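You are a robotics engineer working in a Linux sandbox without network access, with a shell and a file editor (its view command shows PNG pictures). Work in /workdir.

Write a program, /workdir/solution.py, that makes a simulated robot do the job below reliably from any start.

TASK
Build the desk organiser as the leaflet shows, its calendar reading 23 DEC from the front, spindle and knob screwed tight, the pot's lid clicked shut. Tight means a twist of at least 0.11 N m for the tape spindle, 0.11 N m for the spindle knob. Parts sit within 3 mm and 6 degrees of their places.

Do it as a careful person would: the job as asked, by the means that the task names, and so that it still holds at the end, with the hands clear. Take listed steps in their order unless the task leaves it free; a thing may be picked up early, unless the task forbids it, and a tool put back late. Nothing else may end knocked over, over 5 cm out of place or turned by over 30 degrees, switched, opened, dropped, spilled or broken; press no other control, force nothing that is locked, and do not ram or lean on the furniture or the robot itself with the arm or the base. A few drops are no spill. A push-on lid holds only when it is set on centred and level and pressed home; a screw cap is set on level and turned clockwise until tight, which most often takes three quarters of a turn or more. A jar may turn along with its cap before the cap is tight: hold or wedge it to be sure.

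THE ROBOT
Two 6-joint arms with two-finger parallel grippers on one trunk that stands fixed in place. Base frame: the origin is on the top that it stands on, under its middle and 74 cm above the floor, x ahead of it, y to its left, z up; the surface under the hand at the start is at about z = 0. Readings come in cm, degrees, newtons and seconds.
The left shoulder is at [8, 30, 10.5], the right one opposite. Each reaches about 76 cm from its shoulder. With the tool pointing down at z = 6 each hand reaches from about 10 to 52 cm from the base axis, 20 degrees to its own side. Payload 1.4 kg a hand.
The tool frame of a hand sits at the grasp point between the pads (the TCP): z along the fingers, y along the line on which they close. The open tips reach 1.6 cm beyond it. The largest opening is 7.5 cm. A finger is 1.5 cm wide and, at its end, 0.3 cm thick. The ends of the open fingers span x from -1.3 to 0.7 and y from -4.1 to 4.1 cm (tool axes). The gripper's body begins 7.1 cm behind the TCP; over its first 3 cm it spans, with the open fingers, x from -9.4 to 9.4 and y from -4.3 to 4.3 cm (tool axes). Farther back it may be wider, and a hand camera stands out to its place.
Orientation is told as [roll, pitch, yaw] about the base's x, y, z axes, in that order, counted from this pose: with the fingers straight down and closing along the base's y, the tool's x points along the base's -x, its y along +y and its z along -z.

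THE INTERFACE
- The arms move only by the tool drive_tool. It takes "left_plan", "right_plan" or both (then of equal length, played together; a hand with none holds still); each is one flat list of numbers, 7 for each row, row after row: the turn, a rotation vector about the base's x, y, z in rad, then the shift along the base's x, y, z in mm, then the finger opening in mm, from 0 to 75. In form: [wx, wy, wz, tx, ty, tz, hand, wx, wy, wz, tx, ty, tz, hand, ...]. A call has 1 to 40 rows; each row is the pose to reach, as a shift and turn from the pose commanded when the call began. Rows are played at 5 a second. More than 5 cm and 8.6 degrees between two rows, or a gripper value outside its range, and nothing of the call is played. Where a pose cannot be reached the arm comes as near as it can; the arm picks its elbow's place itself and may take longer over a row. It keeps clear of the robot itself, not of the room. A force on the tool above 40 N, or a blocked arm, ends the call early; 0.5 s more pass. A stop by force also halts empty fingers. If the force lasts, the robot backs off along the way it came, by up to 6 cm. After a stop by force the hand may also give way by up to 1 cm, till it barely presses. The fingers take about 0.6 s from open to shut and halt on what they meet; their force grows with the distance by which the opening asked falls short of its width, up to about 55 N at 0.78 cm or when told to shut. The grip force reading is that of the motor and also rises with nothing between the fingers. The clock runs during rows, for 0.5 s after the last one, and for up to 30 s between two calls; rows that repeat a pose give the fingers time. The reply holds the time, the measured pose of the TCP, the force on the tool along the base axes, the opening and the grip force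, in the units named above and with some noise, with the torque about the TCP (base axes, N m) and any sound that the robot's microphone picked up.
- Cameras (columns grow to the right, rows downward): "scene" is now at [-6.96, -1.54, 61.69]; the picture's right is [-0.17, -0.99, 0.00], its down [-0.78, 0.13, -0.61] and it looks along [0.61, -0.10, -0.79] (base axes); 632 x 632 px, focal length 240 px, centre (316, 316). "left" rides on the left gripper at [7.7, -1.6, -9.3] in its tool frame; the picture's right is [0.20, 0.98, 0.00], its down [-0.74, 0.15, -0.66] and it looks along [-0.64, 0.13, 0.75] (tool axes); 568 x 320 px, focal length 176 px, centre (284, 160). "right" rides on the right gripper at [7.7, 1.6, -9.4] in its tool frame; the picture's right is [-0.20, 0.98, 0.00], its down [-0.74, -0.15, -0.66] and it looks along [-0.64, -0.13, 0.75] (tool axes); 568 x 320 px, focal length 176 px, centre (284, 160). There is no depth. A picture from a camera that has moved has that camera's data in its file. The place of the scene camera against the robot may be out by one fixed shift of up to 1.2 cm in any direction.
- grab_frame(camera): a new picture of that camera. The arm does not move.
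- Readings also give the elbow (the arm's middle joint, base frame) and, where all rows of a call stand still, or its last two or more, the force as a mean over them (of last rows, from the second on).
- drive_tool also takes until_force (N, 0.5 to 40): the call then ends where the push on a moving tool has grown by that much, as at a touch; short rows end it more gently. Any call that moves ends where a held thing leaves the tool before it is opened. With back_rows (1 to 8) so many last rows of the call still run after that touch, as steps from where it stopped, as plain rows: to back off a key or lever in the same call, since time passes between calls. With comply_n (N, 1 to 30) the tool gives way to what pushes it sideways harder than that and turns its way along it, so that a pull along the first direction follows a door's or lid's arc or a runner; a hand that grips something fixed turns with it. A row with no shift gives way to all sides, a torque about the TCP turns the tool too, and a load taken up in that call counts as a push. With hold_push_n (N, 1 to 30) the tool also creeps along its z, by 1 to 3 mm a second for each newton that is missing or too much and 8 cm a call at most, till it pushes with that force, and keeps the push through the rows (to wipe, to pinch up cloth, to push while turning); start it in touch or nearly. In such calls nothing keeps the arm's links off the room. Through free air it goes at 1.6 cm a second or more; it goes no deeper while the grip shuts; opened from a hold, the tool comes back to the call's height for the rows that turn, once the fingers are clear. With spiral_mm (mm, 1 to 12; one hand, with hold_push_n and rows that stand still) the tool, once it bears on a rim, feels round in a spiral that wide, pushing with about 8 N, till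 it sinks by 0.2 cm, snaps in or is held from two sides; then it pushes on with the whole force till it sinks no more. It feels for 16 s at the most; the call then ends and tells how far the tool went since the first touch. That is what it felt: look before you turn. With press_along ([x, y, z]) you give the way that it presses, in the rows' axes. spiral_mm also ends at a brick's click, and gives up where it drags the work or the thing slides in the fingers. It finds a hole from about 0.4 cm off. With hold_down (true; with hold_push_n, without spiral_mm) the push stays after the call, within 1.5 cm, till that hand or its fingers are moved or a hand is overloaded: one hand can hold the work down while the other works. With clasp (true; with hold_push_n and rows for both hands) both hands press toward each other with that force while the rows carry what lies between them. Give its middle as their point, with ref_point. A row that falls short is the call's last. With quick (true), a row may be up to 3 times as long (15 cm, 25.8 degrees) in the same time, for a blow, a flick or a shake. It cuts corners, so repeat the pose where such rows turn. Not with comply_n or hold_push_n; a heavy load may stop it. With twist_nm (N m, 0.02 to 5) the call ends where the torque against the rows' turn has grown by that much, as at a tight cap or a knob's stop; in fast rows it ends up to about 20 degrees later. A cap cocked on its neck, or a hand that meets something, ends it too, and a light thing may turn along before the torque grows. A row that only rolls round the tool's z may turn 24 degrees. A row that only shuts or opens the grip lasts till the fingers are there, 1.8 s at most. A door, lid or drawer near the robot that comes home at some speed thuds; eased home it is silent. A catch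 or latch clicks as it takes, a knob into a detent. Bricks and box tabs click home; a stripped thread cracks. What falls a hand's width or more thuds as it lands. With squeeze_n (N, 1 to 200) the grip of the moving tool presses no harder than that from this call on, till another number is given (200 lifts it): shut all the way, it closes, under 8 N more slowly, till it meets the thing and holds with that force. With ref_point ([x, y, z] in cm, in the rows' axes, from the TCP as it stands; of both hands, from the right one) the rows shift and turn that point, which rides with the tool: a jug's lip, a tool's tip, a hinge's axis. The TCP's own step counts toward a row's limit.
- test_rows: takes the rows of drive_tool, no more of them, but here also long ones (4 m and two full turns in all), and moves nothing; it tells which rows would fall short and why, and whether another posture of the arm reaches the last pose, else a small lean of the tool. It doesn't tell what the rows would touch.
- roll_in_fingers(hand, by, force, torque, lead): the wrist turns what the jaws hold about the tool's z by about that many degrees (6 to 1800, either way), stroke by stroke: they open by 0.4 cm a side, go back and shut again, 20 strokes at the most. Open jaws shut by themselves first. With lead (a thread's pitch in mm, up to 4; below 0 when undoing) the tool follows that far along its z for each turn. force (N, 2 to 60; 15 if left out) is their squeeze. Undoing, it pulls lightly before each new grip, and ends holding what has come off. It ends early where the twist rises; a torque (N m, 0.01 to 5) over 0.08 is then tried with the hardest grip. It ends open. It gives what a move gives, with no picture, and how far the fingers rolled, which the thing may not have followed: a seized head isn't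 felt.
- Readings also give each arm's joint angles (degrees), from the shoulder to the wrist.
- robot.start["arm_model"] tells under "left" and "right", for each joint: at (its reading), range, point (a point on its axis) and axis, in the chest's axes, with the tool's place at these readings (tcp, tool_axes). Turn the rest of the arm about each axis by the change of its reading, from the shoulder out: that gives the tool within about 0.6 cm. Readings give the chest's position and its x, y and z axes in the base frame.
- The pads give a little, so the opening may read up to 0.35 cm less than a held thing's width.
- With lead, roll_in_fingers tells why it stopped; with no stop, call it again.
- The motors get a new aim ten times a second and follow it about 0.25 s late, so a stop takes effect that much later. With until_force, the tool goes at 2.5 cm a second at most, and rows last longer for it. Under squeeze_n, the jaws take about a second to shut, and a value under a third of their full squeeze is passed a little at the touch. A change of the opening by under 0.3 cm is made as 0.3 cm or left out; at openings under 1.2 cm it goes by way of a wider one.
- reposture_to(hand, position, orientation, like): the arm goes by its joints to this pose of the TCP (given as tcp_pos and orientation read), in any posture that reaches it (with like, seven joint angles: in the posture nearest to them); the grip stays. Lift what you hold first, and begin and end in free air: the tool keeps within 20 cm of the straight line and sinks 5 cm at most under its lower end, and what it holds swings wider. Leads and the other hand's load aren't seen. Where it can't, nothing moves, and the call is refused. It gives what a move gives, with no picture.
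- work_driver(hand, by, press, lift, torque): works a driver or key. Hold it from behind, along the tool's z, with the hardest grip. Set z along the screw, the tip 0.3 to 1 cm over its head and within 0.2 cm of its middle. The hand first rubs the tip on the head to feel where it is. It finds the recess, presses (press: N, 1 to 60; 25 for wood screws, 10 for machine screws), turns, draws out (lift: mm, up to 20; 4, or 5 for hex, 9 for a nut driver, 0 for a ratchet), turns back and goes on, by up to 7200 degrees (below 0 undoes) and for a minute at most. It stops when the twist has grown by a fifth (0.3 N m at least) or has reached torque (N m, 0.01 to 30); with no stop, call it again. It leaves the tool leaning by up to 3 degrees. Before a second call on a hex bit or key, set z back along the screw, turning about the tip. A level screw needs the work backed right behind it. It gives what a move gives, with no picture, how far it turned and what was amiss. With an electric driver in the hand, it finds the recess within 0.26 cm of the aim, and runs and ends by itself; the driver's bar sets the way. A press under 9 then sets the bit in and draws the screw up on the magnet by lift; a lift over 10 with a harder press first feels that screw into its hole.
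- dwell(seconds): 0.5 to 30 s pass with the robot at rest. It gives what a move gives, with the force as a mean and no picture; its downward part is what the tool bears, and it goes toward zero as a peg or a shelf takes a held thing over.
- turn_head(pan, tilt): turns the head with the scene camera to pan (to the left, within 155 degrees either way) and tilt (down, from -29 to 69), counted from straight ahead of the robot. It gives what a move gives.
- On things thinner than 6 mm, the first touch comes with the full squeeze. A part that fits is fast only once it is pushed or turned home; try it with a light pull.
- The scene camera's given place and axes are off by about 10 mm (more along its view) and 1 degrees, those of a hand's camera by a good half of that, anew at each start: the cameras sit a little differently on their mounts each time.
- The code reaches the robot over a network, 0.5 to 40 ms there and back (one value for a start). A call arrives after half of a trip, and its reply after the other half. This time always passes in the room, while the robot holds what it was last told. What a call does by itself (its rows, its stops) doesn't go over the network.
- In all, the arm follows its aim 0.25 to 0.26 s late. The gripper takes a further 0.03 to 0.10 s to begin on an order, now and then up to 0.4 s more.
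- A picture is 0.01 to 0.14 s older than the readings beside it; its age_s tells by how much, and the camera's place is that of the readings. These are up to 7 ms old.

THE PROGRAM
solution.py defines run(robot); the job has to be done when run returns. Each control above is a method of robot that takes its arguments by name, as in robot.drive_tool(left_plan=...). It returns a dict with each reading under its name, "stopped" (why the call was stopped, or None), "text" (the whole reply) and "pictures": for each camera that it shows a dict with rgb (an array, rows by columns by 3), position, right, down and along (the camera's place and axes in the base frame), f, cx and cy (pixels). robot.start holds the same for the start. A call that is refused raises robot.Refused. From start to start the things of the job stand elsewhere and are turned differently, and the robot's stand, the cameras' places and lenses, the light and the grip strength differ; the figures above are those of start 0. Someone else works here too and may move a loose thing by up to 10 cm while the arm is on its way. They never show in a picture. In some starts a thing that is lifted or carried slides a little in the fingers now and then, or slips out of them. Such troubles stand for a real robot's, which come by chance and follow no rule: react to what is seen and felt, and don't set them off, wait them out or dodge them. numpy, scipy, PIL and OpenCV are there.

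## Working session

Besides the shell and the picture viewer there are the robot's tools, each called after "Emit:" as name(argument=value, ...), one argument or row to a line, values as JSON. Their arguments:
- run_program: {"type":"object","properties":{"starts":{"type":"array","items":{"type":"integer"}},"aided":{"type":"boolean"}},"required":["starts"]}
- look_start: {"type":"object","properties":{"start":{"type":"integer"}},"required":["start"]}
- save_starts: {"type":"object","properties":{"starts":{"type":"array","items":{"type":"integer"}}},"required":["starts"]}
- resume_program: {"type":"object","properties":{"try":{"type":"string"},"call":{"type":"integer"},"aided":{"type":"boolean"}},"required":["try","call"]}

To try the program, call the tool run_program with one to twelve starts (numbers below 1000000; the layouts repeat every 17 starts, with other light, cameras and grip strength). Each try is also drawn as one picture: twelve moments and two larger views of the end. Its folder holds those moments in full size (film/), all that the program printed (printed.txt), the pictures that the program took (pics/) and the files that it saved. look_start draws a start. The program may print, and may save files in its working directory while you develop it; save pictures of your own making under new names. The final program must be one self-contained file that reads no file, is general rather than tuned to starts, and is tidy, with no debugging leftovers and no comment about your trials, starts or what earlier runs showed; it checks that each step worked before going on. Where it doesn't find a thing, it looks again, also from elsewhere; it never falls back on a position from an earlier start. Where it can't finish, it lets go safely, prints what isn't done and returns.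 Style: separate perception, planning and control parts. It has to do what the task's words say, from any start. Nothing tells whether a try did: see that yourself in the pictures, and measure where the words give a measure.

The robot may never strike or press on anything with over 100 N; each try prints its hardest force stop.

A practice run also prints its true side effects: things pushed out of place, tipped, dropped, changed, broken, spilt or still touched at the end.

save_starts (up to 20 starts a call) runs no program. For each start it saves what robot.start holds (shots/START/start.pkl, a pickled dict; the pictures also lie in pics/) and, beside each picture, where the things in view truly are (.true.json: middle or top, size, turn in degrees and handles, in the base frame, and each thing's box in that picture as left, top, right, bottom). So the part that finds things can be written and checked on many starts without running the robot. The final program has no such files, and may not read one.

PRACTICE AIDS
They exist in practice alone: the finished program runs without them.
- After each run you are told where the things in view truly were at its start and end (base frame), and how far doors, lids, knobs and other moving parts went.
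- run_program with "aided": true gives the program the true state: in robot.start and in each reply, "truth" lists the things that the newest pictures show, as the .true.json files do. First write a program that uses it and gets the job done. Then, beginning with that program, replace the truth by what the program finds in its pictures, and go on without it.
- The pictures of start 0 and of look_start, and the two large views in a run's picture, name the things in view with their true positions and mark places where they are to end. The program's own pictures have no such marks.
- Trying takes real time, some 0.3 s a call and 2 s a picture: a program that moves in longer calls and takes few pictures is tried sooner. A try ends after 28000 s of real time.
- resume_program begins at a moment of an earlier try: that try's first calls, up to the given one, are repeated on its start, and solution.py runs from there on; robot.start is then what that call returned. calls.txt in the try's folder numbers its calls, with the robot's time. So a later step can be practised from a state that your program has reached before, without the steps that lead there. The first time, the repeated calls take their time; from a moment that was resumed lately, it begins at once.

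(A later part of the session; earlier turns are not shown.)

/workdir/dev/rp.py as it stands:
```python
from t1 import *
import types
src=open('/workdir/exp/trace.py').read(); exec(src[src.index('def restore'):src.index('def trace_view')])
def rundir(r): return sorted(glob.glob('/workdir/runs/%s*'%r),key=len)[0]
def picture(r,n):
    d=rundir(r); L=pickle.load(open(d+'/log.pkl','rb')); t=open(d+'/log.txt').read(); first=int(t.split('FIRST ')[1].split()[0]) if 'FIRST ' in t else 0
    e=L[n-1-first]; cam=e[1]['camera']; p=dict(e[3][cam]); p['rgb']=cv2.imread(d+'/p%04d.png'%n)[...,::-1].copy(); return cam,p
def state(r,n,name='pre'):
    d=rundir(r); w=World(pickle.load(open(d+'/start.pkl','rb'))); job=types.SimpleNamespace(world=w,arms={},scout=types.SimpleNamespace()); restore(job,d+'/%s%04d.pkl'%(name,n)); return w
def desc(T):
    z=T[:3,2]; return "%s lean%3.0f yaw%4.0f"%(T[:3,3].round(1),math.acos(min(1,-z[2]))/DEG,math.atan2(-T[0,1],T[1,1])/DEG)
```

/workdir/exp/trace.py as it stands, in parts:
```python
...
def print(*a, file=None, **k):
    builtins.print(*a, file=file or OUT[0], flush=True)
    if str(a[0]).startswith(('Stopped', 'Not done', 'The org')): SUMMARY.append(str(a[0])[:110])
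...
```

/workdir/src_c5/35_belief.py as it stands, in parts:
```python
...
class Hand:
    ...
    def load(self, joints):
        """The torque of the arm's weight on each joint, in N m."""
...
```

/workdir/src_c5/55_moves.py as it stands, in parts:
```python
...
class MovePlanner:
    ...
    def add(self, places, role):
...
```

```bash
cd /workdir; cat src/70_job.py
```

```text
# ---------------------------------------------------------------------------
# Control: looking round, and handling the parts
# ---------------------------------------------------------------------------

SCREW_SQUEEZE, RUN_DOWN_TWIST, PROOF_TWIST = 32, 0.15, 0.19


class Scout:
    """Takes the pictures. One arm works at a time, while the other waits aside."""

    def __init__(self, robot, world, arms):
        self.robot, self.world, self.arms = robot, world, arms
        self.busy = None

    def use(self, side):
        if self.busy not in (None, side):
            self.arms[self.busy].park()
        self.busy = side
        return self.arms.get(side)

    def take(self, camera, things=None):
        return self.world.see(camera, self.robot.grab_frame(camera=camera)["pictures"][camera], things)

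    def look(self, camera):
        view = self.take(camera)
        if self.world.missing():
            self.world.search(view)
        trace_view(self.world, view)
        return view

    def overlook(self):
        self.use(None)
        self.world.search(self.look("scene"))

    def begin(self):
        """Gets the arms out of the way and takes stock of the table."""
        for side, arm in self.arms.items():
            arm.move(hand_pose(np.r_[arm.hand.pose[:2, 3], 15], 0, 6 * DEG))
            arm.park()
            self.take(side)
        self.overlook()

    def visit(self, thing, target, earlier):
        """Looks at a point from close by, and from elsewhere than before."""
        side, joints = plan_view(self.world, thing, target, earlier, self.busy)
        trace("view", thing.name, target, side)
        if side is None:
            self.world.searched += np.linalg.norm(self.world.ground - target, axis=1) < 6
            earlier.append(target)
            return
        self.use(side).travel(joints, WIDEST)
        self.look(side)
        earlier.append(self.world.cameras[side].pose[:3, 3])

    def watch(self, side, part):
        """Looks how the held part sits in the fingers. A divider shows the hand's camera little but its edge."""
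        part.loosen(part.play(inverse(part.local), 0.05, 0.01, 0.3, 1.0))
        if part.kind.slots:
            view = self.take("scene", [self.world.base, part])
            trace_view(self.world, view)
            trace("scene", part.seen == self.world.looks, self.world.base.seen == self.world.looks, difference(part.held, part.local) / [1, 1, 1, DEG, DEG, DEG], seat_error(self.world, part)[0])
        self.look(side)
        trace("held", part.seen == self.world.looks, self.world.base.seen == self.world.looks, difference(part.held, part.local) / [1, 1, 1, DEG, DEG, DEG], seat_error(self.world, part)[0])

    def examine(self, part):
        """Measures a part anew, from several sides."""
        part.unsettle()
        earlier = []
        while part.known and len(earlier) < 3:
            self.visit(part, part.pose[:3, 3], earlier)
        self.locate(part)

    def locate(self, part):
        """Looks round until the things have been made out, this part above all."""
        world, earlier = self.world, collections.defaultdict(list)
        for _ in range(24):
            thing, target = next_sight(world, part, self.busy)
            if thing is None:
                return
            self.visit(thing, target, earlier[thing])
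            if len(earlier[thing]) % 3 == 0:
                thing.doubted()
                if not thing.known:
                    self.overlook()
        if not (world.base.known and part.known and part.sure and part.legible):
            raise Setback(f"the {part.name if world.base.known else 'base'} was not found")


class Seating:
    """Brings a held part down into its seat by feel. It goes in by one corner, which is slid to the
    well's wall before the rest is let down. Where it meets a rim, it is rubbed into the opening."""

    def __init__(self, scout, part, move, tipping, direction):
        self.scout, self.world, self.arm = scout, scout.world, scout.arms[move.side]
        self.part, self.spin, self.bite = part, move.spin, tipping.bite
        self.toward = np.r_[direction, 0.0]
        self.inset = -self.toward * np.r_[tipping.inset, 0]
        self.tilt = rot(np.cross(Z, self.toward * np.r_[tipping.lean, 0] * DEG))
        corners = apply(self.spin, part.shape.corners)
        self.corner = corners[(corners @ self.tilt[2]).argmin()]

    def place(self, height, shift=0 * Z, tilt=UPRIGHT):
        """The part's pose with its leading corner at a height over the seat."""
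        return seat_pose(self.world, self.part) @ shifted(turned(self.spin, tilt, self.corner), shift + height * Z)

    def over_opening(self, height):
        along = self.tilt @ Z * [1, 1, 0] * max(height - self.part.kind.entry - 0.5, 0)
        return self.place(height, self.inset + along, self.tilt)

    def tool(self, place):
        return place @ inverse(self.part.local)

    def merit(self, space):
        """How much room the joints and the gripper have on the way in; zero where there is too little."""
        entry, hand = self.part.kind.entry, self.arm.hand
        places = [self.over_opening(entry + 2.0), self.over_opening(entry + 0.2), self.place(entry + 0.2, 0 * Z, self.tilt)]
        joints = hand.joints_for(self.tool(np.array(places)))
        gaps = space.gaps(joints, loaded_body(hand.opening, self.part, self.part.local)).min(0)
        margin = hand.chain.margin(joints).min()
        if margin < DEG or gaps.min() < 0.05:
            return 0.0
        return min(margin / (6 * DEG), 1) * np.minimum(gaps + 0.3, 1).prod()

    def height(self):
        """How far the part's lowest point has yet to go."""
        local = inverse(seat_pose(self.world, self.part)) @ self.part.pose
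        return apply(local, self.part.shape.corners)[:, 2].min() - self.corner[2]

    def lower(self, place, aim, enough, speed, sweep):
        """Lowers the part through the poses that place gives for its heights; tells whether it got far enough."""
        axes = self.world.base.pose[:3, :3]
        self.arm.glide(self.tool(place(aim)), speed)
        trace("probe", enough, np.r_[seat_error(self.world, self.part)[0][:2], self.height()])
        for side in (1, -1):
            if self.height() > enough:
                lightly = self.tool(place(max(aim, self.height() - 0.25)))
                self.arm.rub(lightly, sweep * axes[:, 1], side * 0.2 * axes[:, 0])
                self.arm.glide(self.tool(place(aim)), speed)
                trace("rubbed", np.r_[seat_error(self.world, self.part)[0][:2], self.height()])
        return self.height() <= enough

    def attempt(self, push):
        """One try from above; push is how far the corner is aimed beyond the wall."""
        arm, part, entry, proud = self.arm, self.part, self.part.kind.entry, self.part.kind.proud
        trace("lead", self.toward)
        arm.move(self.tool(self.over_opening(entry + 0.5)), 0.8)
        self.scout.watch(arm.side, part)
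        arm.settle(self.tool(self.over_opening(entry + 0.4)), 0.07, apply(part.local, self.corner[2] * Z), 0.3)
        depth, enough = max(entry - 0.6, proud - 0.15), max(entry - 0.55 * self.bite, proud + 0.2)
        down = self.lower(self.over_opening, depth, enough, 0.15, 0.35)
        if down and self.toward.any():
            arm.glide(self.tool(self.place(depth, push * self.toward, self.tilt)), 0.2)
            arm.glide(self.tool(self.place(depth, push * self.toward)), 0.15)
            trace("slid", np.r_[seat_error(self.world, self.part)[0][:2], self.height()])
        home = proud + np.clip(entry - proud - 0.3, 0.25, 0.35)
        if down and (depth > proud or self.toward.any()):
            down = self.lower(self.place, proud - 0.15, home - 0.05, 0.3, 0.25)
        arm.hand.strain()
        self.scout.watch(arm.side, part)
        trace("down", down, np.r_[seat_error(self.world, self.part)[0][:2], self.height()])
        if down and seat_error(self.world, part)[0][2] < home + 0.03:
            return True
        part.loosen(part.play(inverse(part.local), 0.12, 0.01, 0.3, 1.5))
        arm.move(shifted(arm.hand.pose, (entry + 0.3 - self.height()) * Z), 0.5)
        return False


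class Fitter:
    """Picks parts up, puts them down and fastens them, and checks each of these steps."""

    def __init__(self, world, scout):
        self.world, self.scout = world, scout

    def grip(self, part, move):
        arm, planned = self.scout.use(move.side), part.pose
        tool = planned @ move.grasp
        lift = way_out_length(part, planned, tool) * way_out(tool)
        arm.travel(arm.hand.joints_for(shifted(tool, lift)), move.opening)
        scene = {thing: thing.pose[:3, 3] for thing in self.world.known()}
        self.scout.look(arm.side)
        shift = difference(planned, part.pose)
        trace("pick", part.name, "seen", part.seen == self.world.looks, shift[:3], shift[3:] / DEG)
        if norm(shift[3:]) > 15 * DEG or any(not t.known or norm(t.pose[:3, 3] - at) > 1.2 for t, at in scene.items()):
            raise Setback("something has moved")
        if part.seen != self.world.looks:
            part.sure = False
            raise Setback(f"the {part.name} was not made out")
        tool = part.pose @ move.grasp
        arm.settle(shifted(tool, lift), 0.3)
        arm.move(shifted(tool, 0.1 * Z), 1.0)
        arm.settle(tool, 0.15)
        arm.grip(part.kind.squeeze)
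        trace("gripped", arm.hand.opening, move.width)
        if not -0.5 < arm.hand.opening - move.width < 0.3:
            arm.withdraw(part, move.opening)
            part.unsettle()
            raise Setback(f"the fingers missed the {part.name}")
        return arm

    def pick(self, part, move):
        arm = self.grip(part, move)
        self.world.grasped(part, arm.hand, move.grasp)
        trace("grasped", setattr(part, "held", part.local))
        arm.snapped = False
        arm.move(shifted(arm.hand.pose, 2.5 * Z), 0.8)

    def carry(self, part, move, goal):
        """Brings the held part to a pose in the air; the plan must still hold when it is there."""
        arm = self.scout.use(move.side)
        arm.travel(arm.hand.joints_for(goal @ inverse(part.local)))
        scene = {thing: thing.pose[:3, 3] for thing in self.world.known() if thing is not part}
        self.scout.watch(arm.side, part)
        if self.world.base.misses:
            self.scout.watch(arm.side, part)
        if any(not thing.known or norm(thing.pose[:3, 3] - at) > 1.2 for thing, at in scene.items()):
            raise Setback("something has moved")
        slide = difference(move.grasp, inverse(part.local))
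        if norm(slide[:3]) > 0.45 or norm(slide[3:]) > 6 * DEG:
            raise Setback(f"the {part.name} has slid in the fingers")
        return arm

    def let_go(self, arm, part, opening, seated=False):
        arm.ease()
        if seated:
            self.world.lodge(part)
        else:
            part.detach()
            part.loosen(part.play(np.eye(4), 0.08, 0.08, 1.0, 1.0))
        arm.withdraw(part, opening)
        self.scout.look(arm.side)
        part.sure = part.seen == self.world.looks
        trace("released", part.sure, seat_error(self.world, part)[0], seat_error(self.world, part)[1] / DEG)

    def set_down(self, part, move):
        arm = self.carry(part, move, shifted(move.spot, 2 * Z))
        arm.move(shifted(move.spot, 0.4 * Z) @ inverse(part.local), 0.8)
        arm.glide(shifted(move.spot, -0.1 * Z) @ inverse(part.local), 0.2)
        self.let_go(arm, part, move.opening)

    def put_back(self, part):
        """Returns a held part to where it was taken; failing that, lowers it where it is."""
        side = next(side for side in SIDES if self.world.hands[side] is part.holder)
        move = Move(side, inverse(part.local), part.held_width, part.held_width + 2 * PICK_GAP, None, part.origin)
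        try:
            self.set_down(part, move)
        except Setback:
            if part.holder:
                arm, height = self.scout.arms[side], apply(part.pose, part.shape.corners)[:, 2].min()
                arm.glide(shifted(arm.hand.pose, -height * Z), 0.5, math.pi, until_force=12)
                self.let_go(arm, part, move.opening)

    def seatings(self, part, move):
        """The ways to bring the held part into its seat, the roomiest first."""
        space, tipping = Space(self.world, move.side, part, alone=True), part.kind.tipping
        ways = [Seating(self.scout, part, move, tipping, direction) for direction in tipping.directions]
        merits = np.array([way.merit(space) / (1 + rank / 6) for rank, way in enumerate(ways)])
        trace("merits", merits)
        return [ways[i] for i in np.argsort(-merits)[:3] if merits[i]] or [Seating(self.scout, part, move, LEVEL, (0, 0))]

    def insert(self, part, move):
        """Sets the held part into its well or on its stud."""
        ways, above = self.seatings(part, move), part.kind.entry + 2.0
        arm = self.carry(part, move, ways[0].over_opening(above))
        for way, push in zip(itertools.cycle(ways), (0.3, 0.4, 0.3, 0.6)):
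            if way.attempt(push):
                return arm
        arm.move(way.tool(way.over_opening(above)), 0.8)
        raise Setback(f"the {part.name} did not go in")

    def stroke(self, arm, part, grasp, proof):
        """Turns the gripped part clockwise; tells whether the twist rose, and how far it went."""
        before, path = arm.hand.pose, screw_stroke(self.world, arm.side, part, grasp, -1)
        if proof:
            free = arm.play(path[:13], 3.0, 4 * DEG, twist_nm=PROOF_TWIST)
        else:
            free = arm.play(path, 3.0, 8 * DEG, twist_nm=RUN_DOWN_TWIST)
        angle = -yaw_of(arm.hand.pose @ inverse(before)) % (2 * math.pi)
        angle = angle if angle < 300 * DEG else 0.0
        part.local = shifted(part.local, -PITCH * angle / (2 * math.pi) * Z)
        part.loosen(doubt(0.01, 0.04, 0.1, 0))
        self.world.base.loosen(doubt(0.1, 0, 0, 0.6))
        trace("turned", angle / DEG, free, arm.hand.joints[5] / DEG)
        return not free

    def screw(self, arm, part, move):
        """Runs the gripped part down its stud, stroke by stroke, and proves it with a harder twist."""
        world, opening = self.world, move.opening
        arm.ease()
        grasp, proof = inverse(part.pose) @ arm.hand.pose, False
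        world.lodge(part)
        for _ in range(16):
            stiff = self.stroke(arm, part, grasp, proof)
            if proof and stiff:
                part.fastened = True
                break
            grasp, proof, arm.opening = move.grasp, stiff, opening
            back = screw_stroke(world, arm.side, part, grasp, 1)
            arm.play(back[:14] if proof else back, 4.0, 24 * DEG, pause=True, quick=True)
            arm.relax()
            self.scout.look(arm.side)
            trace("stroke", part.seen == world.looks, seat_error(world, part)[0], world.base.pose[:3, 3], yaw_of(world.base.pose) / DEG)
            arm.grip(SCREW_SQUEEZE)
            if abs(arm.hand.opening - move.width) > 0.4:
                part.unsettle()
                break
        arm.withdraw(part, opening)
        self.scout.look(arm.side)
        shift, angle = seat_error(self.world, part)
        trace("screwed", part.seen == world.looks, shift, angle / DEG)

    def click(self, arm, part, move):
        """Presses the gripped lid down until it is heard to snap home."""
        arm.grip(FIRM)
        for depth in (2.5, 4.0):
            if not arm.snapped:
                arm.press(arm.hand.pose, depth, 32)
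        part.fastened = arm.snapped
        self.let_go(arm, part, move.opening, True)

    def advance(self, part):
        """Takes the part one step nearer to being in its seat and fast."""
        world, fasten = self.world, self.screw if part.kind.fastening == "screw" else self.click
        self.scout.locate(part)
        world.review(part)
        if not (part.holder or part.seated) and norm(seat_error(world, part)[0]) < 1.5:
            self.scout.examine(part)
            world.review(part)
        if part.done:
            return
        move = plan_move(world, part)
        if move is None:
            raise Setback(f"there is no way to take the {part.name} to its place")
        trace_move(self, part, move)
        if part.seated:
            return fasten(self.grip(part, move), part, move)
        if not part.holder:
            self.pick(part, move)
        if move.spot is not None:
            self.set_down(part, move)
        elif part.kind.fastening:
            fasten(self.insert(part, move), part, move)
        else:
            self.let_go(self.insert(part, move), part, move.width + 2 * RELEASE_GAP, True)


# ---------------------------------------------------------------------------
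# The job
# ---------------------------------------------------------------------------

ROUNDS_A_PART = 12


class Job:
    def __init__(self, robot):
        self.world = World(robot.start)
        self.arms = {side: Arm(robot, self.world, side) for side in SIDES}
        self.scout = Scout(robot, self.world, self.arms)
        self.fitter = Fitter(self.world, self.scout)
        self.parts = [self.world.things[kind.name] for kind in PARTS]
        self.rounds = collections.Counter()

    def next_part(self):
        """The part in hand, else the first one in the leaflet's order that is not done."""
        return min((part for part in self.parts if not part.done), key=lambda part: not part.holder, default=None)

    def install(self, part):
        """Works on one part until it has been seen to sit in its place."""
        trouble = None
        while self.rounds[part] < ROUNDS_A_PART:
            self.rounds[part] += 1
            try:
                self.fitter.advance(part)
            except Setback as setback:
                trouble = setback
                trace("SETBACK", setback)
            else:
                if part.done:
                    self.world.review(part)
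            if part.done:
                return
        raise Setback(f"the {part.name} could not be fitted" + (f": {trouble}" if trouble else ""))

    def inspect(self):
        """Looks over the organiser once more, and checks each part's seat."""
        earlier = []
        for x in (-10, 0, 10):
            self.scout.visit(self.world.base, apply(self.world.base.pose, (x, 0, 4)), earlier)
        for part in self.parts:
            if part.known:
                self.world.review(part)
                trace("final", part.name, part.seen > self.world.looks - 3, seat_error(self.world, part)[0], seat_error(self.world, part)[1] / DEG)

    def assemble(self):
        while self.next_part():
            self.install(self.next_part())
            if not self.next_part():
                self.inspect()

    def finish(self):
        """Empties the hands and takes them away."""
        for part in self.parts:
            if part.holder:
                self.fitter.put_back(part)
        self.scout.use(None)


def run(robot):
    job = Job(robot)
    for stage in ((job.scout.begin, job.assemble), (job.finish,)):
        try:
            for step in stage:
                step()
        except (Setback, robot.Refused) as trouble:
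            print(f"Stopped: {trouble}.")
    undone = [part.name for part in job.parts if not part.done]
    print(f"Not done: {', '.join(undone)}." if undone else "The organiser is built.")
```

```bash
cd /workdir; ls runs | tail -30; python3 - <<'E'
import pickle
L=pickle.load(open('runs/016_start24/log.pkl','rb'))
seen=set()
for i,(n,kw,r,p) in enumerate(L):
    for k in r:
        if k not in seen:
            seen.add(k); print(i+1,n,repr(k),repr(r[k])[:200])
E
cat dev/vs.py dev/bs.py dev/fk.py dev/p3.py; ls dev
```

```text
012_start16
012_start3
012_start4
012_start9
013_start0
013_start1
013_start10
013_start6
013_start8
013_start9
014_start17
014_start18
014_start20
014_start21
014_start22
014_start26
015_start20
016_start19
016_start23
016_start24
016_start25
016_start27
016_start28
016_start29
016_start30
016_start31
016_start32
016_start33
016_start35
017_start24
1 drive_tool 'stopped' None
1 drive_tool 'text' "clock: 2.0\nleft_tcp_pos: [39.64, 29.63, 15.37]\nleft_orientation: [0.0, -6.8, 0.0]\nleft_wrist_force: [0.6, 0.9, -0.2]\nleft_torque: [0.04, 0.02, 0.03]\nleft_opening: 7.5\nleft_gripper_force: 0.1\nl
1 drive_tool 'clock' 2.0
1 drive_tool 'left_tcp_pos' [39.64, 29.63, 15.37]
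1 drive_tool 'left_orientation' [0.0, -6.8, 0.0]
1 drive_tool 'left_wrist_force' [0.6, 0.9, -0.2]
1 drive_tool 'left_torque' [0.04, 0.02, 0.03]
1 drive_tool 'left_opening' 7.5
1 drive_tool 'left_gripper_force' 0.1
1 drive_tool 'left_joint angles' [0.6, 18.3, 0.0, 75.9, 79.0, 90.1, 0.6]
1 drive_tool 'left_elbow' [16.3, 29.91, 35.61]
1 drive_tool 'right_tcp_pos' [39.74, -29.74, 11.79]
1 drive_tool 'right_orientation' [0.3, 2.1, 0.9]
1 drive_tool 'right_wrist_force' [0.4, -0.3, -1.2]
1 drive_tool 'right_torque' [0.05, 0.01, -0.01]
1 drive_tool 'right_opening' 7.5
1 drive_tool 'right_gripper_force' 0.0
1 drive_tool 'right_joint angles' [0.4, 26.6, 0.0, 73.7, 81.8, 89.7, -0.5]
1 drive_tool 'right_elbow' [19.77, -29.92, 34.11]
1 drive_tool "left joints allow a turn about the tool's z of" [120.0, -120.0]
1 drive_tool 'chest position' [-0.02, 0.0, 10.5]
1 drive_tool 'chest axes' [[1.0, 0.0, 0.0], [0.0, 1.0, 0.0], [0.0, 0.0, 1.0]]
1 drive_tool 'head pan, tilt' [-14.2, 52.6]
3 grab_frame 'taken' ''
4 drive_tool "right joints allow a turn about the tool's z of" [120.0, -120.0]
25 drive_tool 'left_mean force' [0.22, -0.09, -0.08]
25 drive_tool 'right_mean force' [0.15, 0.25, -0.25]
56 drive_tool 'right hand out of reach, approached as far as the arm can' "row 16 (row 16: the arm would meet the robot's body; short by 0.2 cm and 7.0 degrees)"
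from rp import *
# vs.py part RUN... : end faces of a vessel as sampled, with votes
name=sys.argv[1]; tiles=[]
for run in sys.argv[2:]:
    k=0
    for f in sorted(glob.glob(rundir(run)+'/pre*.pkl')):
        n=int(f[-8:-4]); w=state(run,n); t=w.things[name]
        if not t.known or t.seated or t.holder: continue
        cam,p=picture(run,n); v=View(cam,p,w.whites.get(cam))
        if cam in SIDES: w.hands[cam].follow(camera_reading(p)@inverse(w.mounts[cam]))
        P=inverse(w.cameras[cam].pose)@t.pose
        if not v.shows(P[None,:3,3],15).all(): continue
        F=w.fit(v,t,t.shape,w.blockers(v,t))
        if F.quality<.6: continue
        P=F.place; s=-np.sign(P[:3,2]@P[:3,3]); c=apply(P,s*t.shape.size[2]/2*Z); sharp=-unit(c)@P[:3,2]*s*v.focal/c[2]
        if sharp<2.5: continue
        g=np.mgrid[-3:3:.04,-3:3:.04]; pts=apply(P,np.dstack([g[1],g[0],0*g[0]+s*t.shape.size[2]/2]).reshape(-1,3)).reshape(150,150,3)
        im=v.sample(v.rgb,v.project(pts)); im=(255*(im/255.)**.7).astype('u1'); v0=t.votes.copy(); t.read_prints(v,F.place,w.blockers(v,t))
        cv2.putText(im,'%s %d s%.1f'%(run[-2:],n,sharp),(2,12),0,.4,(255,0,0),1); cv2.putText(im,'%+d q%.2f %s'%(s,F.quality,(t.votes-v0).round(1)),(2,145),0,.38,(255,0,0),1)
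        tiles.append(im); k+=1
        if k>=12: break
while len(tiles)%12: tiles.append(0*tiles[0])
cv2.imwrite('/workdir/v/a.png',np.vstack([np.hstack(tiles[i:i+12]) for i in range(0,len(tiles),12)])[...,::-1])
from rp import *
import glob
# bs.py : the base search in each run's first scene picture
for d in sorted(glob.glob('/workdir/runs/01[2-6]_start*')):
    run=d.split('/')[-1]
    try: w=state(run,7); cam,p=picture(run,7)
    except Exception as e: continue
    if cam!='scene': continue
    v=w.see(cam,p); t=w.base
    places,cov=w.candidates(v,t); bl=w.blockers(v,t); out=[]
    for pl in places:
        for flip in (0,1):
            q=pl@pose(rotation=rot_z(flip*math.pi)); t.restart(*w.at_rest(t,q)); F=w.fit(v,t,t.shape,bl)
            P=w.cameras['scene'].pose@F.place
            out.append('%s(%.0f,%.0f,%.0f)q%.2f'%('f' if flip else '',P[0,3],P[1,3],yaw_of(P)/DEG,F.quality))
    print(run,' '.join(out[:8]))
from rp import *
import os
# fk.py RUN part calls : replay the search for a part
run,name=sys.argv[1:3]; tiles=[]
for n in map(int,sys.argv[3:]):
    w=state(run,n); cam,p=picture(run,n); t=w.things[name]; ref=state(run,int(os.environ.get('REF',n))).things[name].pose; t.lose(); v=w.see(cam,p)
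    places,cov=w.candidates(v,t); bl=w.blockers(v,t); out=[]
    for pl in places:
        t.restart(*w.at_rest(t,pl)); F=w.fit(v,t,t.shape,bl); P=w.cameras[cam].pose@F.place
        out.append('(%.1f,%.1f,%.1f t%.0f)q%.2f f%.2f'%(*P[:3,3],angle_between(P[:3,2],Z)/DEG,F.quality,v.fill(t.kind.key_colour,apply(F.place,t.kind.key_corners),cov)))
    print(n,cam,' '.join(out))
    x,y=v.project(apply(inverse(w.cameras[cam].pose),ref[:3,3]))
    a=cv2.getRectSubPix(p['rgb'],(50,50),(float(x),float(y))); m=cv2.getRectSubPix((255*v.match(t.kind.key_colour)).astype('u1'),(50,50),(float(x),float(y)))
    a=cv2.resize(np.vstack([a,np.dstack([m]*3)]),None,fx=4,fy=4,interpolation=cv2.INTER_CUBIC); cv2.putText(a,str(n),(2,14),0,.5,(255,0,0),1); tiles.append(a)
cv2.imwrite('/workdir/v/a.png',np.hstack(tiles)[...,::-1])
from rp import *
# p3.py RUN... : plans the whole job offline from a run's first snapshot
def plan_all(run,only=None):
    n=int(sorted(glob.glob(rundir(run)+'/snap*.pkl'))[0][-8:-4]); w=state(run,n,'snap'); out=[]
    for s in SIDES: w.hands[s].follow(w.hands[s].chain.forward(w.hands[s].joints_for(PARKED[s])))
    scout=types.SimpleNamespace(world=w,arms={s:types.SimpleNamespace(hand=h,chain=h.chain) for s,h in w.hands.items()}); fitter=Fitter(w,scout)
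    for k in PARTS:
        t=w.things[k.name]
        if not t.known: print(run,k.name,'unknown'); continue
        t.attach(None); line=''; t0=time.time()
        for i in range(4 if not only or any(o in k.name for o in only) else 0):
            m=plan_move(w,t)
            if m is None: line+=' NO PLAN '+str(t.pose[:3,3].round(1)); break
            dest=m.spot if m.spot is not None else seat_pose(w,t)@m.spin
            h=w.hands[m.side]; a=t.pose@m.grasp; b=dest@m.grasp; S=Space(w,m.side,t,True); S.blind=False
            lean=lambda T: round(math.acos(min(1,-T[2,2]))/DEG)
            line+=' %s%d>%d%s'%(m.side[0],lean(a),lean(b),'(tight)'*bool(m.opening<min(m.width+1,7.4)))
            goal=shifted(dest,2*Z)
            if m.spot is None:
                t.parent=h; t.local=inverse(m.grasp); h.opening=m.width; ways=fitter.seatings(t,m); h.opening=WIDEST; goal=ways[0].over_opening(k.entry+2); t.parent=None
                if k.tipping is not LEVEL: line+=' '+''.join('(%.0f,%.0f)'%tuple(x.toward[:2]) for x in ways[:1])+'x%d'%len(ways)
            r=S.route(h.joints_for(shifted(a,2.5*Z)),h.joints_for(goal@m.grasp),loaded_body(m.width,t,inverse(m.grasp)))
            if r is None: line+=' NO ROUTE'
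            t.local=dest
            if m.spot is None: break
        if line and (k.tipping is not LEVEL or 'NO' in line or 'tight' in line or i): out.append(k.name+line+(' %ds'%(time.time()-t0))*(time.time()-t0>4))
        t.local=seat_pose(w,t); w.review(t); t.fastened=True
    print(run,'; '.join(out),flush=True)
if __name__=='__main__':
    for r in sys.argv[1:]: plan_all(r)
bl.py
bl2.py
bl3.py
bq.py
bq_016_start19.pkl
bq_016_start28.pkl
bs.py
c1.pkl
c1.py
c2.pkl
c2.py
c3.pkl
c3.py
c4.py
c5.py
cc.py
cl.py
col1.pkl
col7.pkl
d1.py
d2.py
d3.py
d4.py
d5.py
e4p.py
ed.py
f1.py
fk.py
fr.py
gb.py
hist.py
hon.py
jq.py
k1.py
lg.sh
lib.py
m0.py
m1.py
m10.py
m2.py
m3.pkl
m3.py
m4.py
m5.pkl
m5.py
m6.pkl
m6.py
m7.py
m8.py
m8_1.pkl
m8_9.pkl
m9.py
mw.py
ov.py
p1.py
p2.py
p3.py
prof.py
q.py
q1.py
q2.py
q3.py
q4.py
qq.py
qz.py
r1.py
rp.py
rt.py
sf.pkl
sf.py
sf2.py
sf3.py
sl.py
t1.py
t2.py
trk.py
util.py
vs.py
vs2.pkl
vs2.py
z1.py
zm.py
zr.py
zs.py
```

```bash
cd /workdir; cat dev/vs2.py dev/rp.py dev/d5.py; grep -n "prints\|was_sure\|legible" src/*.py
```

```text
from rp import *
out=[]
for run in sys.argv[1:]:
    cnt=collections.Counter()
    for f in sorted(glob.glob(rundir(run)+'/pre*.pkl')):
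        n=int(f[-8:-4]); w=None
        if n>135 and not 395<n<440: continue
        w=state(run,n); v=None
        for name in ('pot','teal cup','orange cup','yellow cup'):
            t=w.things[name]
            if not t.known or t.seated or t.holder: continue
            lying=abs(t.pose[2,2])<.5
            if cnt[name]>=(14 if lying else 5): continue
            if v is None:
                cam,p=picture(run,n); v=View(cam,p,w.whites.get(cam))
                if cam in SIDES: w.hands[cam].follow(camera_reading(p)@inverse(w.mounts[cam]))
            P=inverse(w.cameras[cam].pose)@t.pose
            if not v.shows(P[None,:3,3],15).all(): continue
            bl=w.blockers(v,t); F=w.fit(v,t,t.shape,bl)
            if F.quality<.6: continue
            P=F.place; h=t.shape.size/2; s=-np.sign(P[:3,2]@P[:3,3]); c=apply(P,s*h[2]*Z); sharp=-unit(c)@P[:3,2]*s*v.focal/c[2]
            rings=np.array([np.c_[circle(h[0]-d,sides=36),np.full(36,s*h[2])] for d in (0.12,0.25,0.6,0.9,1.5)]); pts=apply(P,rings.reshape(-1,3))
            if sharp<2 or not v.shows(pts).all() or hidden(pts,bl).mean()>.2: continue
            cnt[name]+=1
            out.append((run,n,name,lying,sharp,v.sample(v.balanced,v.project(pts.reshape(5,36,3)))))
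pickle.dump(out,open('vs2.pkl','wb'))
from t1 import *
import types
src=open('/workdir/exp/trace.py').read(); exec(src[src.index('def restore'):src.index('def trace_view')])
def rundir(r): return sorted(glob.glob('/workdir/runs/%s*'%r),key=len)[0]
def picture(r,n):
    d=rundir(r); L=pickle.load(open(d+'/log.pkl','rb')); t=open(d+'/log.txt').read(); first=int(t.split('FIRST ')[1].split()[0]) if 'FIRST ' in t else 0
    e=L[n-1-first]; cam=e[1]['camera']; p=dict(e[3][cam]); p['rgb']=cv2.imread(d+'/p%04d.png'%n)[...,::-1].copy(); return cam,p
def state(r,n,name='pre'):
    d=rundir(r); w=World(pickle.load(open(d+'/start.pkl','rb'))); job=types.SimpleNamespace(world=w,arms={},scout=types.SimpleNamespace()); restore(job,d+'/%s%04d.pkl'%(name,n)); return w
def desc(T):
    z=T[:3,2]; return "%s lean%3.0f yaw%4.0f"%(T[:3,3].round(1),math.acos(min(1,-z[2]))/DEG,math.atan2(-T[0,1],T[1,1])/DEG)
from rp import *
run,n,name=sys.argv[1],int(sys.argv[2]),sys.argv[3]
w=state(run,n); cam,p=picture(run,n); w.see(cam,p); t=w.things[name]
P=MovePlanner(w,t,0.7)
row=np.nonzero(P.roles=='seat')[0]
names={}
for side in SIDES:
    names[side]=['table','post']+[th.name for th in w.known() if th is not t for _ in th.shape.solids]
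for r in row:
  for c in np.nonzero(np.isfinite(P.costs[r]))[0]:
    side,grasp,width=P.column(c); space=P.spaces[side]; place=P.places[r]; tool=place@grasp
    length=max(way_out_length(t,place,tool),t.kind.entry+2)
    joints=space.hand.joints_for(shifted(tool,np.linspace(0,length,6)[:,None]*way_out(tool)))
    body=gripper_body(width+0.4); gaps=space.gaps(joints,body).min(0)
    own=(t.shape.distance(apply(grasp,body[:,:3]))-body[:,3]).min()
    o=np.argsort(gaps)[:3]
    print(side,desc(tool),'c%.1f'%P.costs[r,c],'own%.2f'%own,'m%.1f'%(space.hand.chain.margin(joints).min()/DEG),[(names[side][i],round(gaps[i],2)) for i in o])
src/25_kit.py:55:    those that leave its outline as it is, and prints what tells the turns apart. spins is the
src/25_kit.py:61:    def __init__(self, name, shape, seat=None, grips=(), rests=(UPRIGHT,), falls=(), turns=(UPRIGHT,), prints=None,
src/25_kit.py:65:        self.rests, self.falls, self.turns, self.prints, self.period = rests, falls, turns, prints or {}, period
src/25_kit.py:105:                prints={"top": mouth(radius - 0.25)}, spins=ROUND, tipping=Tipping(circle(1, sides=8), (8, 8), (0.3, 0.3), 0.33))
src/25_kit.py:126:def block_kind(name, colour, size, seat, prints, depths, period, tipping):
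src/25_kit.py:131:    return Kind(name, Shape(colour, [box(-half, half)]), seat, grips, turns=turns, prints=prints, period=period,
src/25_kit.py:136:    prints = {face: lettering(digit, 1.75, 2.55) for face, digit in zip(FACES, digits)}
src/25_kit.py:139:    return block_kind(f"{colour} cube", colour, (3.6, 3.6, 3.6), (at, WELL_FLOOR + 0.1), prints, (0.8, 1.5, 2.0), 90, tipping)
src/25_kit.py:144:    prints = {face: lettering(month, 3.3, 1.15, -1) for face, month in months.items()}
src/25_kit.py:146:    return block_kind("month bar", "white", (7.6, 1.6, 1.6), (BAR_WELL, WELL_FLOOR), prints, (1.2, 1.7), 180, tipping)
src/40_world.py:48:        self.placed = self.sure = self.was_sure = self.strayed = self.seated = self.fastened = False
src/40_world.py:105:    def legible(self):
src/40_world.py:109:    def read_prints(self, view, place, blockers):
src/40_world.py:140:        if name not in self.kind.prints:
src/40_world.py:143:        expected = ndimage.map_coordinates(self.kind.prints[name], at, order=1)
src/40_world.py:300:        thing.was_sure |= thing.sure
src/40_world.py:301:        if thing.kind.prints and not thing.seated:
src/40_world.py:302:            thing.read_prints(view, fit.place, blockers)
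src/40_world.py:364:        return thing.pose[:3, 3] if thing.was_sure else board.pose[:3, 3] if board.known else self.ground.mean(0)
src/40_world.py:395:        if thing.was_sure:
src/50_routes.py:136:              if not (thing.fixture or thing.holder or thing.sure and (thing.legible or thing is not part))]
src/50_routes.py:160:        if thing.known and thing.kind.round and not thing.legible:
src/50_routes.py:162:        if thing.known and thing.kind.slots and thing.was_sure:
src/70_job.py:85:        if not (world.base.known and part.known and part.sure and part.legible):
```

```bash
cd /workdir/dev; python3 - <<'E'
import pickle, numpy as np
D=pickle.load(open('vs2.pkl','rb'))
for add in (0,0.05):
    up=[];ly=[]
    for run,n,name,lying,sharp,s in D:
        m=s.max(2)+add; f=np.percentile(np.log(m[0]/m[3]),20)
        (ly if lying else up).append((round(float(f),2),name[:3],round(float(sharp),1),run[-2:],n))
    print(add,len(up),'upright lowest',sorted(up)[:14]); print('lying',[x[0] for x in sorted(ly)])
E
```

```text
0 205 upright lowest [(-0.04, 'ora', 2.5, '31', 65), (0.1, 'ora', 2.0, '33', 99), (0.11, 'ora', 2.7, '29', 13), (0.11, 'ora', 3.1, '33', 13), (0.3, 'ora', 2.1, '30', 13), (0.33, 'ora', 4.5, '31', 53), (0.33, 'tea', 2.2, '29', 30), (0.36, 'ora', 2.1, 't3', 17), (0.38, 'ora', 2.4, '35', 436), (0.4, 'ora', 2.6, '35', 19), (0.41, 'ora', 2.8, '18', 99), (0.41, 'yel', 2.5, '32', 114), (0.43, 'ora', 5.8, '31', 21), (0.44, 'yel', 2.4, '32', 116)]
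lying [-0.23, -0.19, -0.17, -0.16, -0.15, -0.15, -0.11, -0.09, -0.07, -0.07, -0.06, -0.03, -0.03, -0.02, -0.02, -0.02, -0.02, -0.01, -0.01, -0.01, -0.0, 0.0, 0.01, 0.01, 0.02, 0.02, 0.03, 0.03, 0.03, 0.04, 0.04, 0.04, 0.05, 0.06, 0.07, 0.07, 0.08, 0.1, 0.1, 0.11, 0.12, 0.13, 0.13, 0.16, 0.16, 0.18, 0.18, 0.19, 0.2, 0.2, 0.21, 0.22, 0.28, 0.32]
0.05 205 upright lowest [(-0.03, 'ora', 2.5, '31', 65), (0.1, 'ora', 2.0, '33', 99), (0.1, 'ora', 3.1, '33', 13), (0.11, 'ora', 2.7, '29', 13), (0.28, 'ora', 2.1, '30', 13), (0.3, 'tea', 2.2, '29', 30), (0.31, 'ora', 4.5, '31', 53), (0.34, 'ora', 2.1, 't3', 17), (0.36, 'ora', 2.4, '35', 436), (0.38, 'ora', 2.6, '35', 19), (0.39, 'ora', 2.8, '18', 99), (0.39, 'yel', 2.5, '32', 114), (0.41, 'ora', 2.4, '32', 27), (0.41, 'ora', 5.8, '31', 21)]
lying [-0.19, -0.16, -0.15, -0.14, -0.13, -0.12, -0.09, -0.07, -0.06, -0.06, -0.05, -0.03, -0.02, -0.02, -0.02, -0.02, -0.01, -0.01, -0.01, -0.01, -0.0, 0.0, 0.01, 0.01, 0.02, 0.02, 0.02, 0.02, 0.03, 0.03, 0.03, 0.04, 0.04, 0.05, 0.06, 0.06, 0.07, 0.09, 0.09, 0.09, 0.1, 0.12, 0.12, 0.13, 0.14, 0.15, 0.15, 0.16, 0.18, 0.18, 0.18, 0.19, 0.24, 0.29]
```

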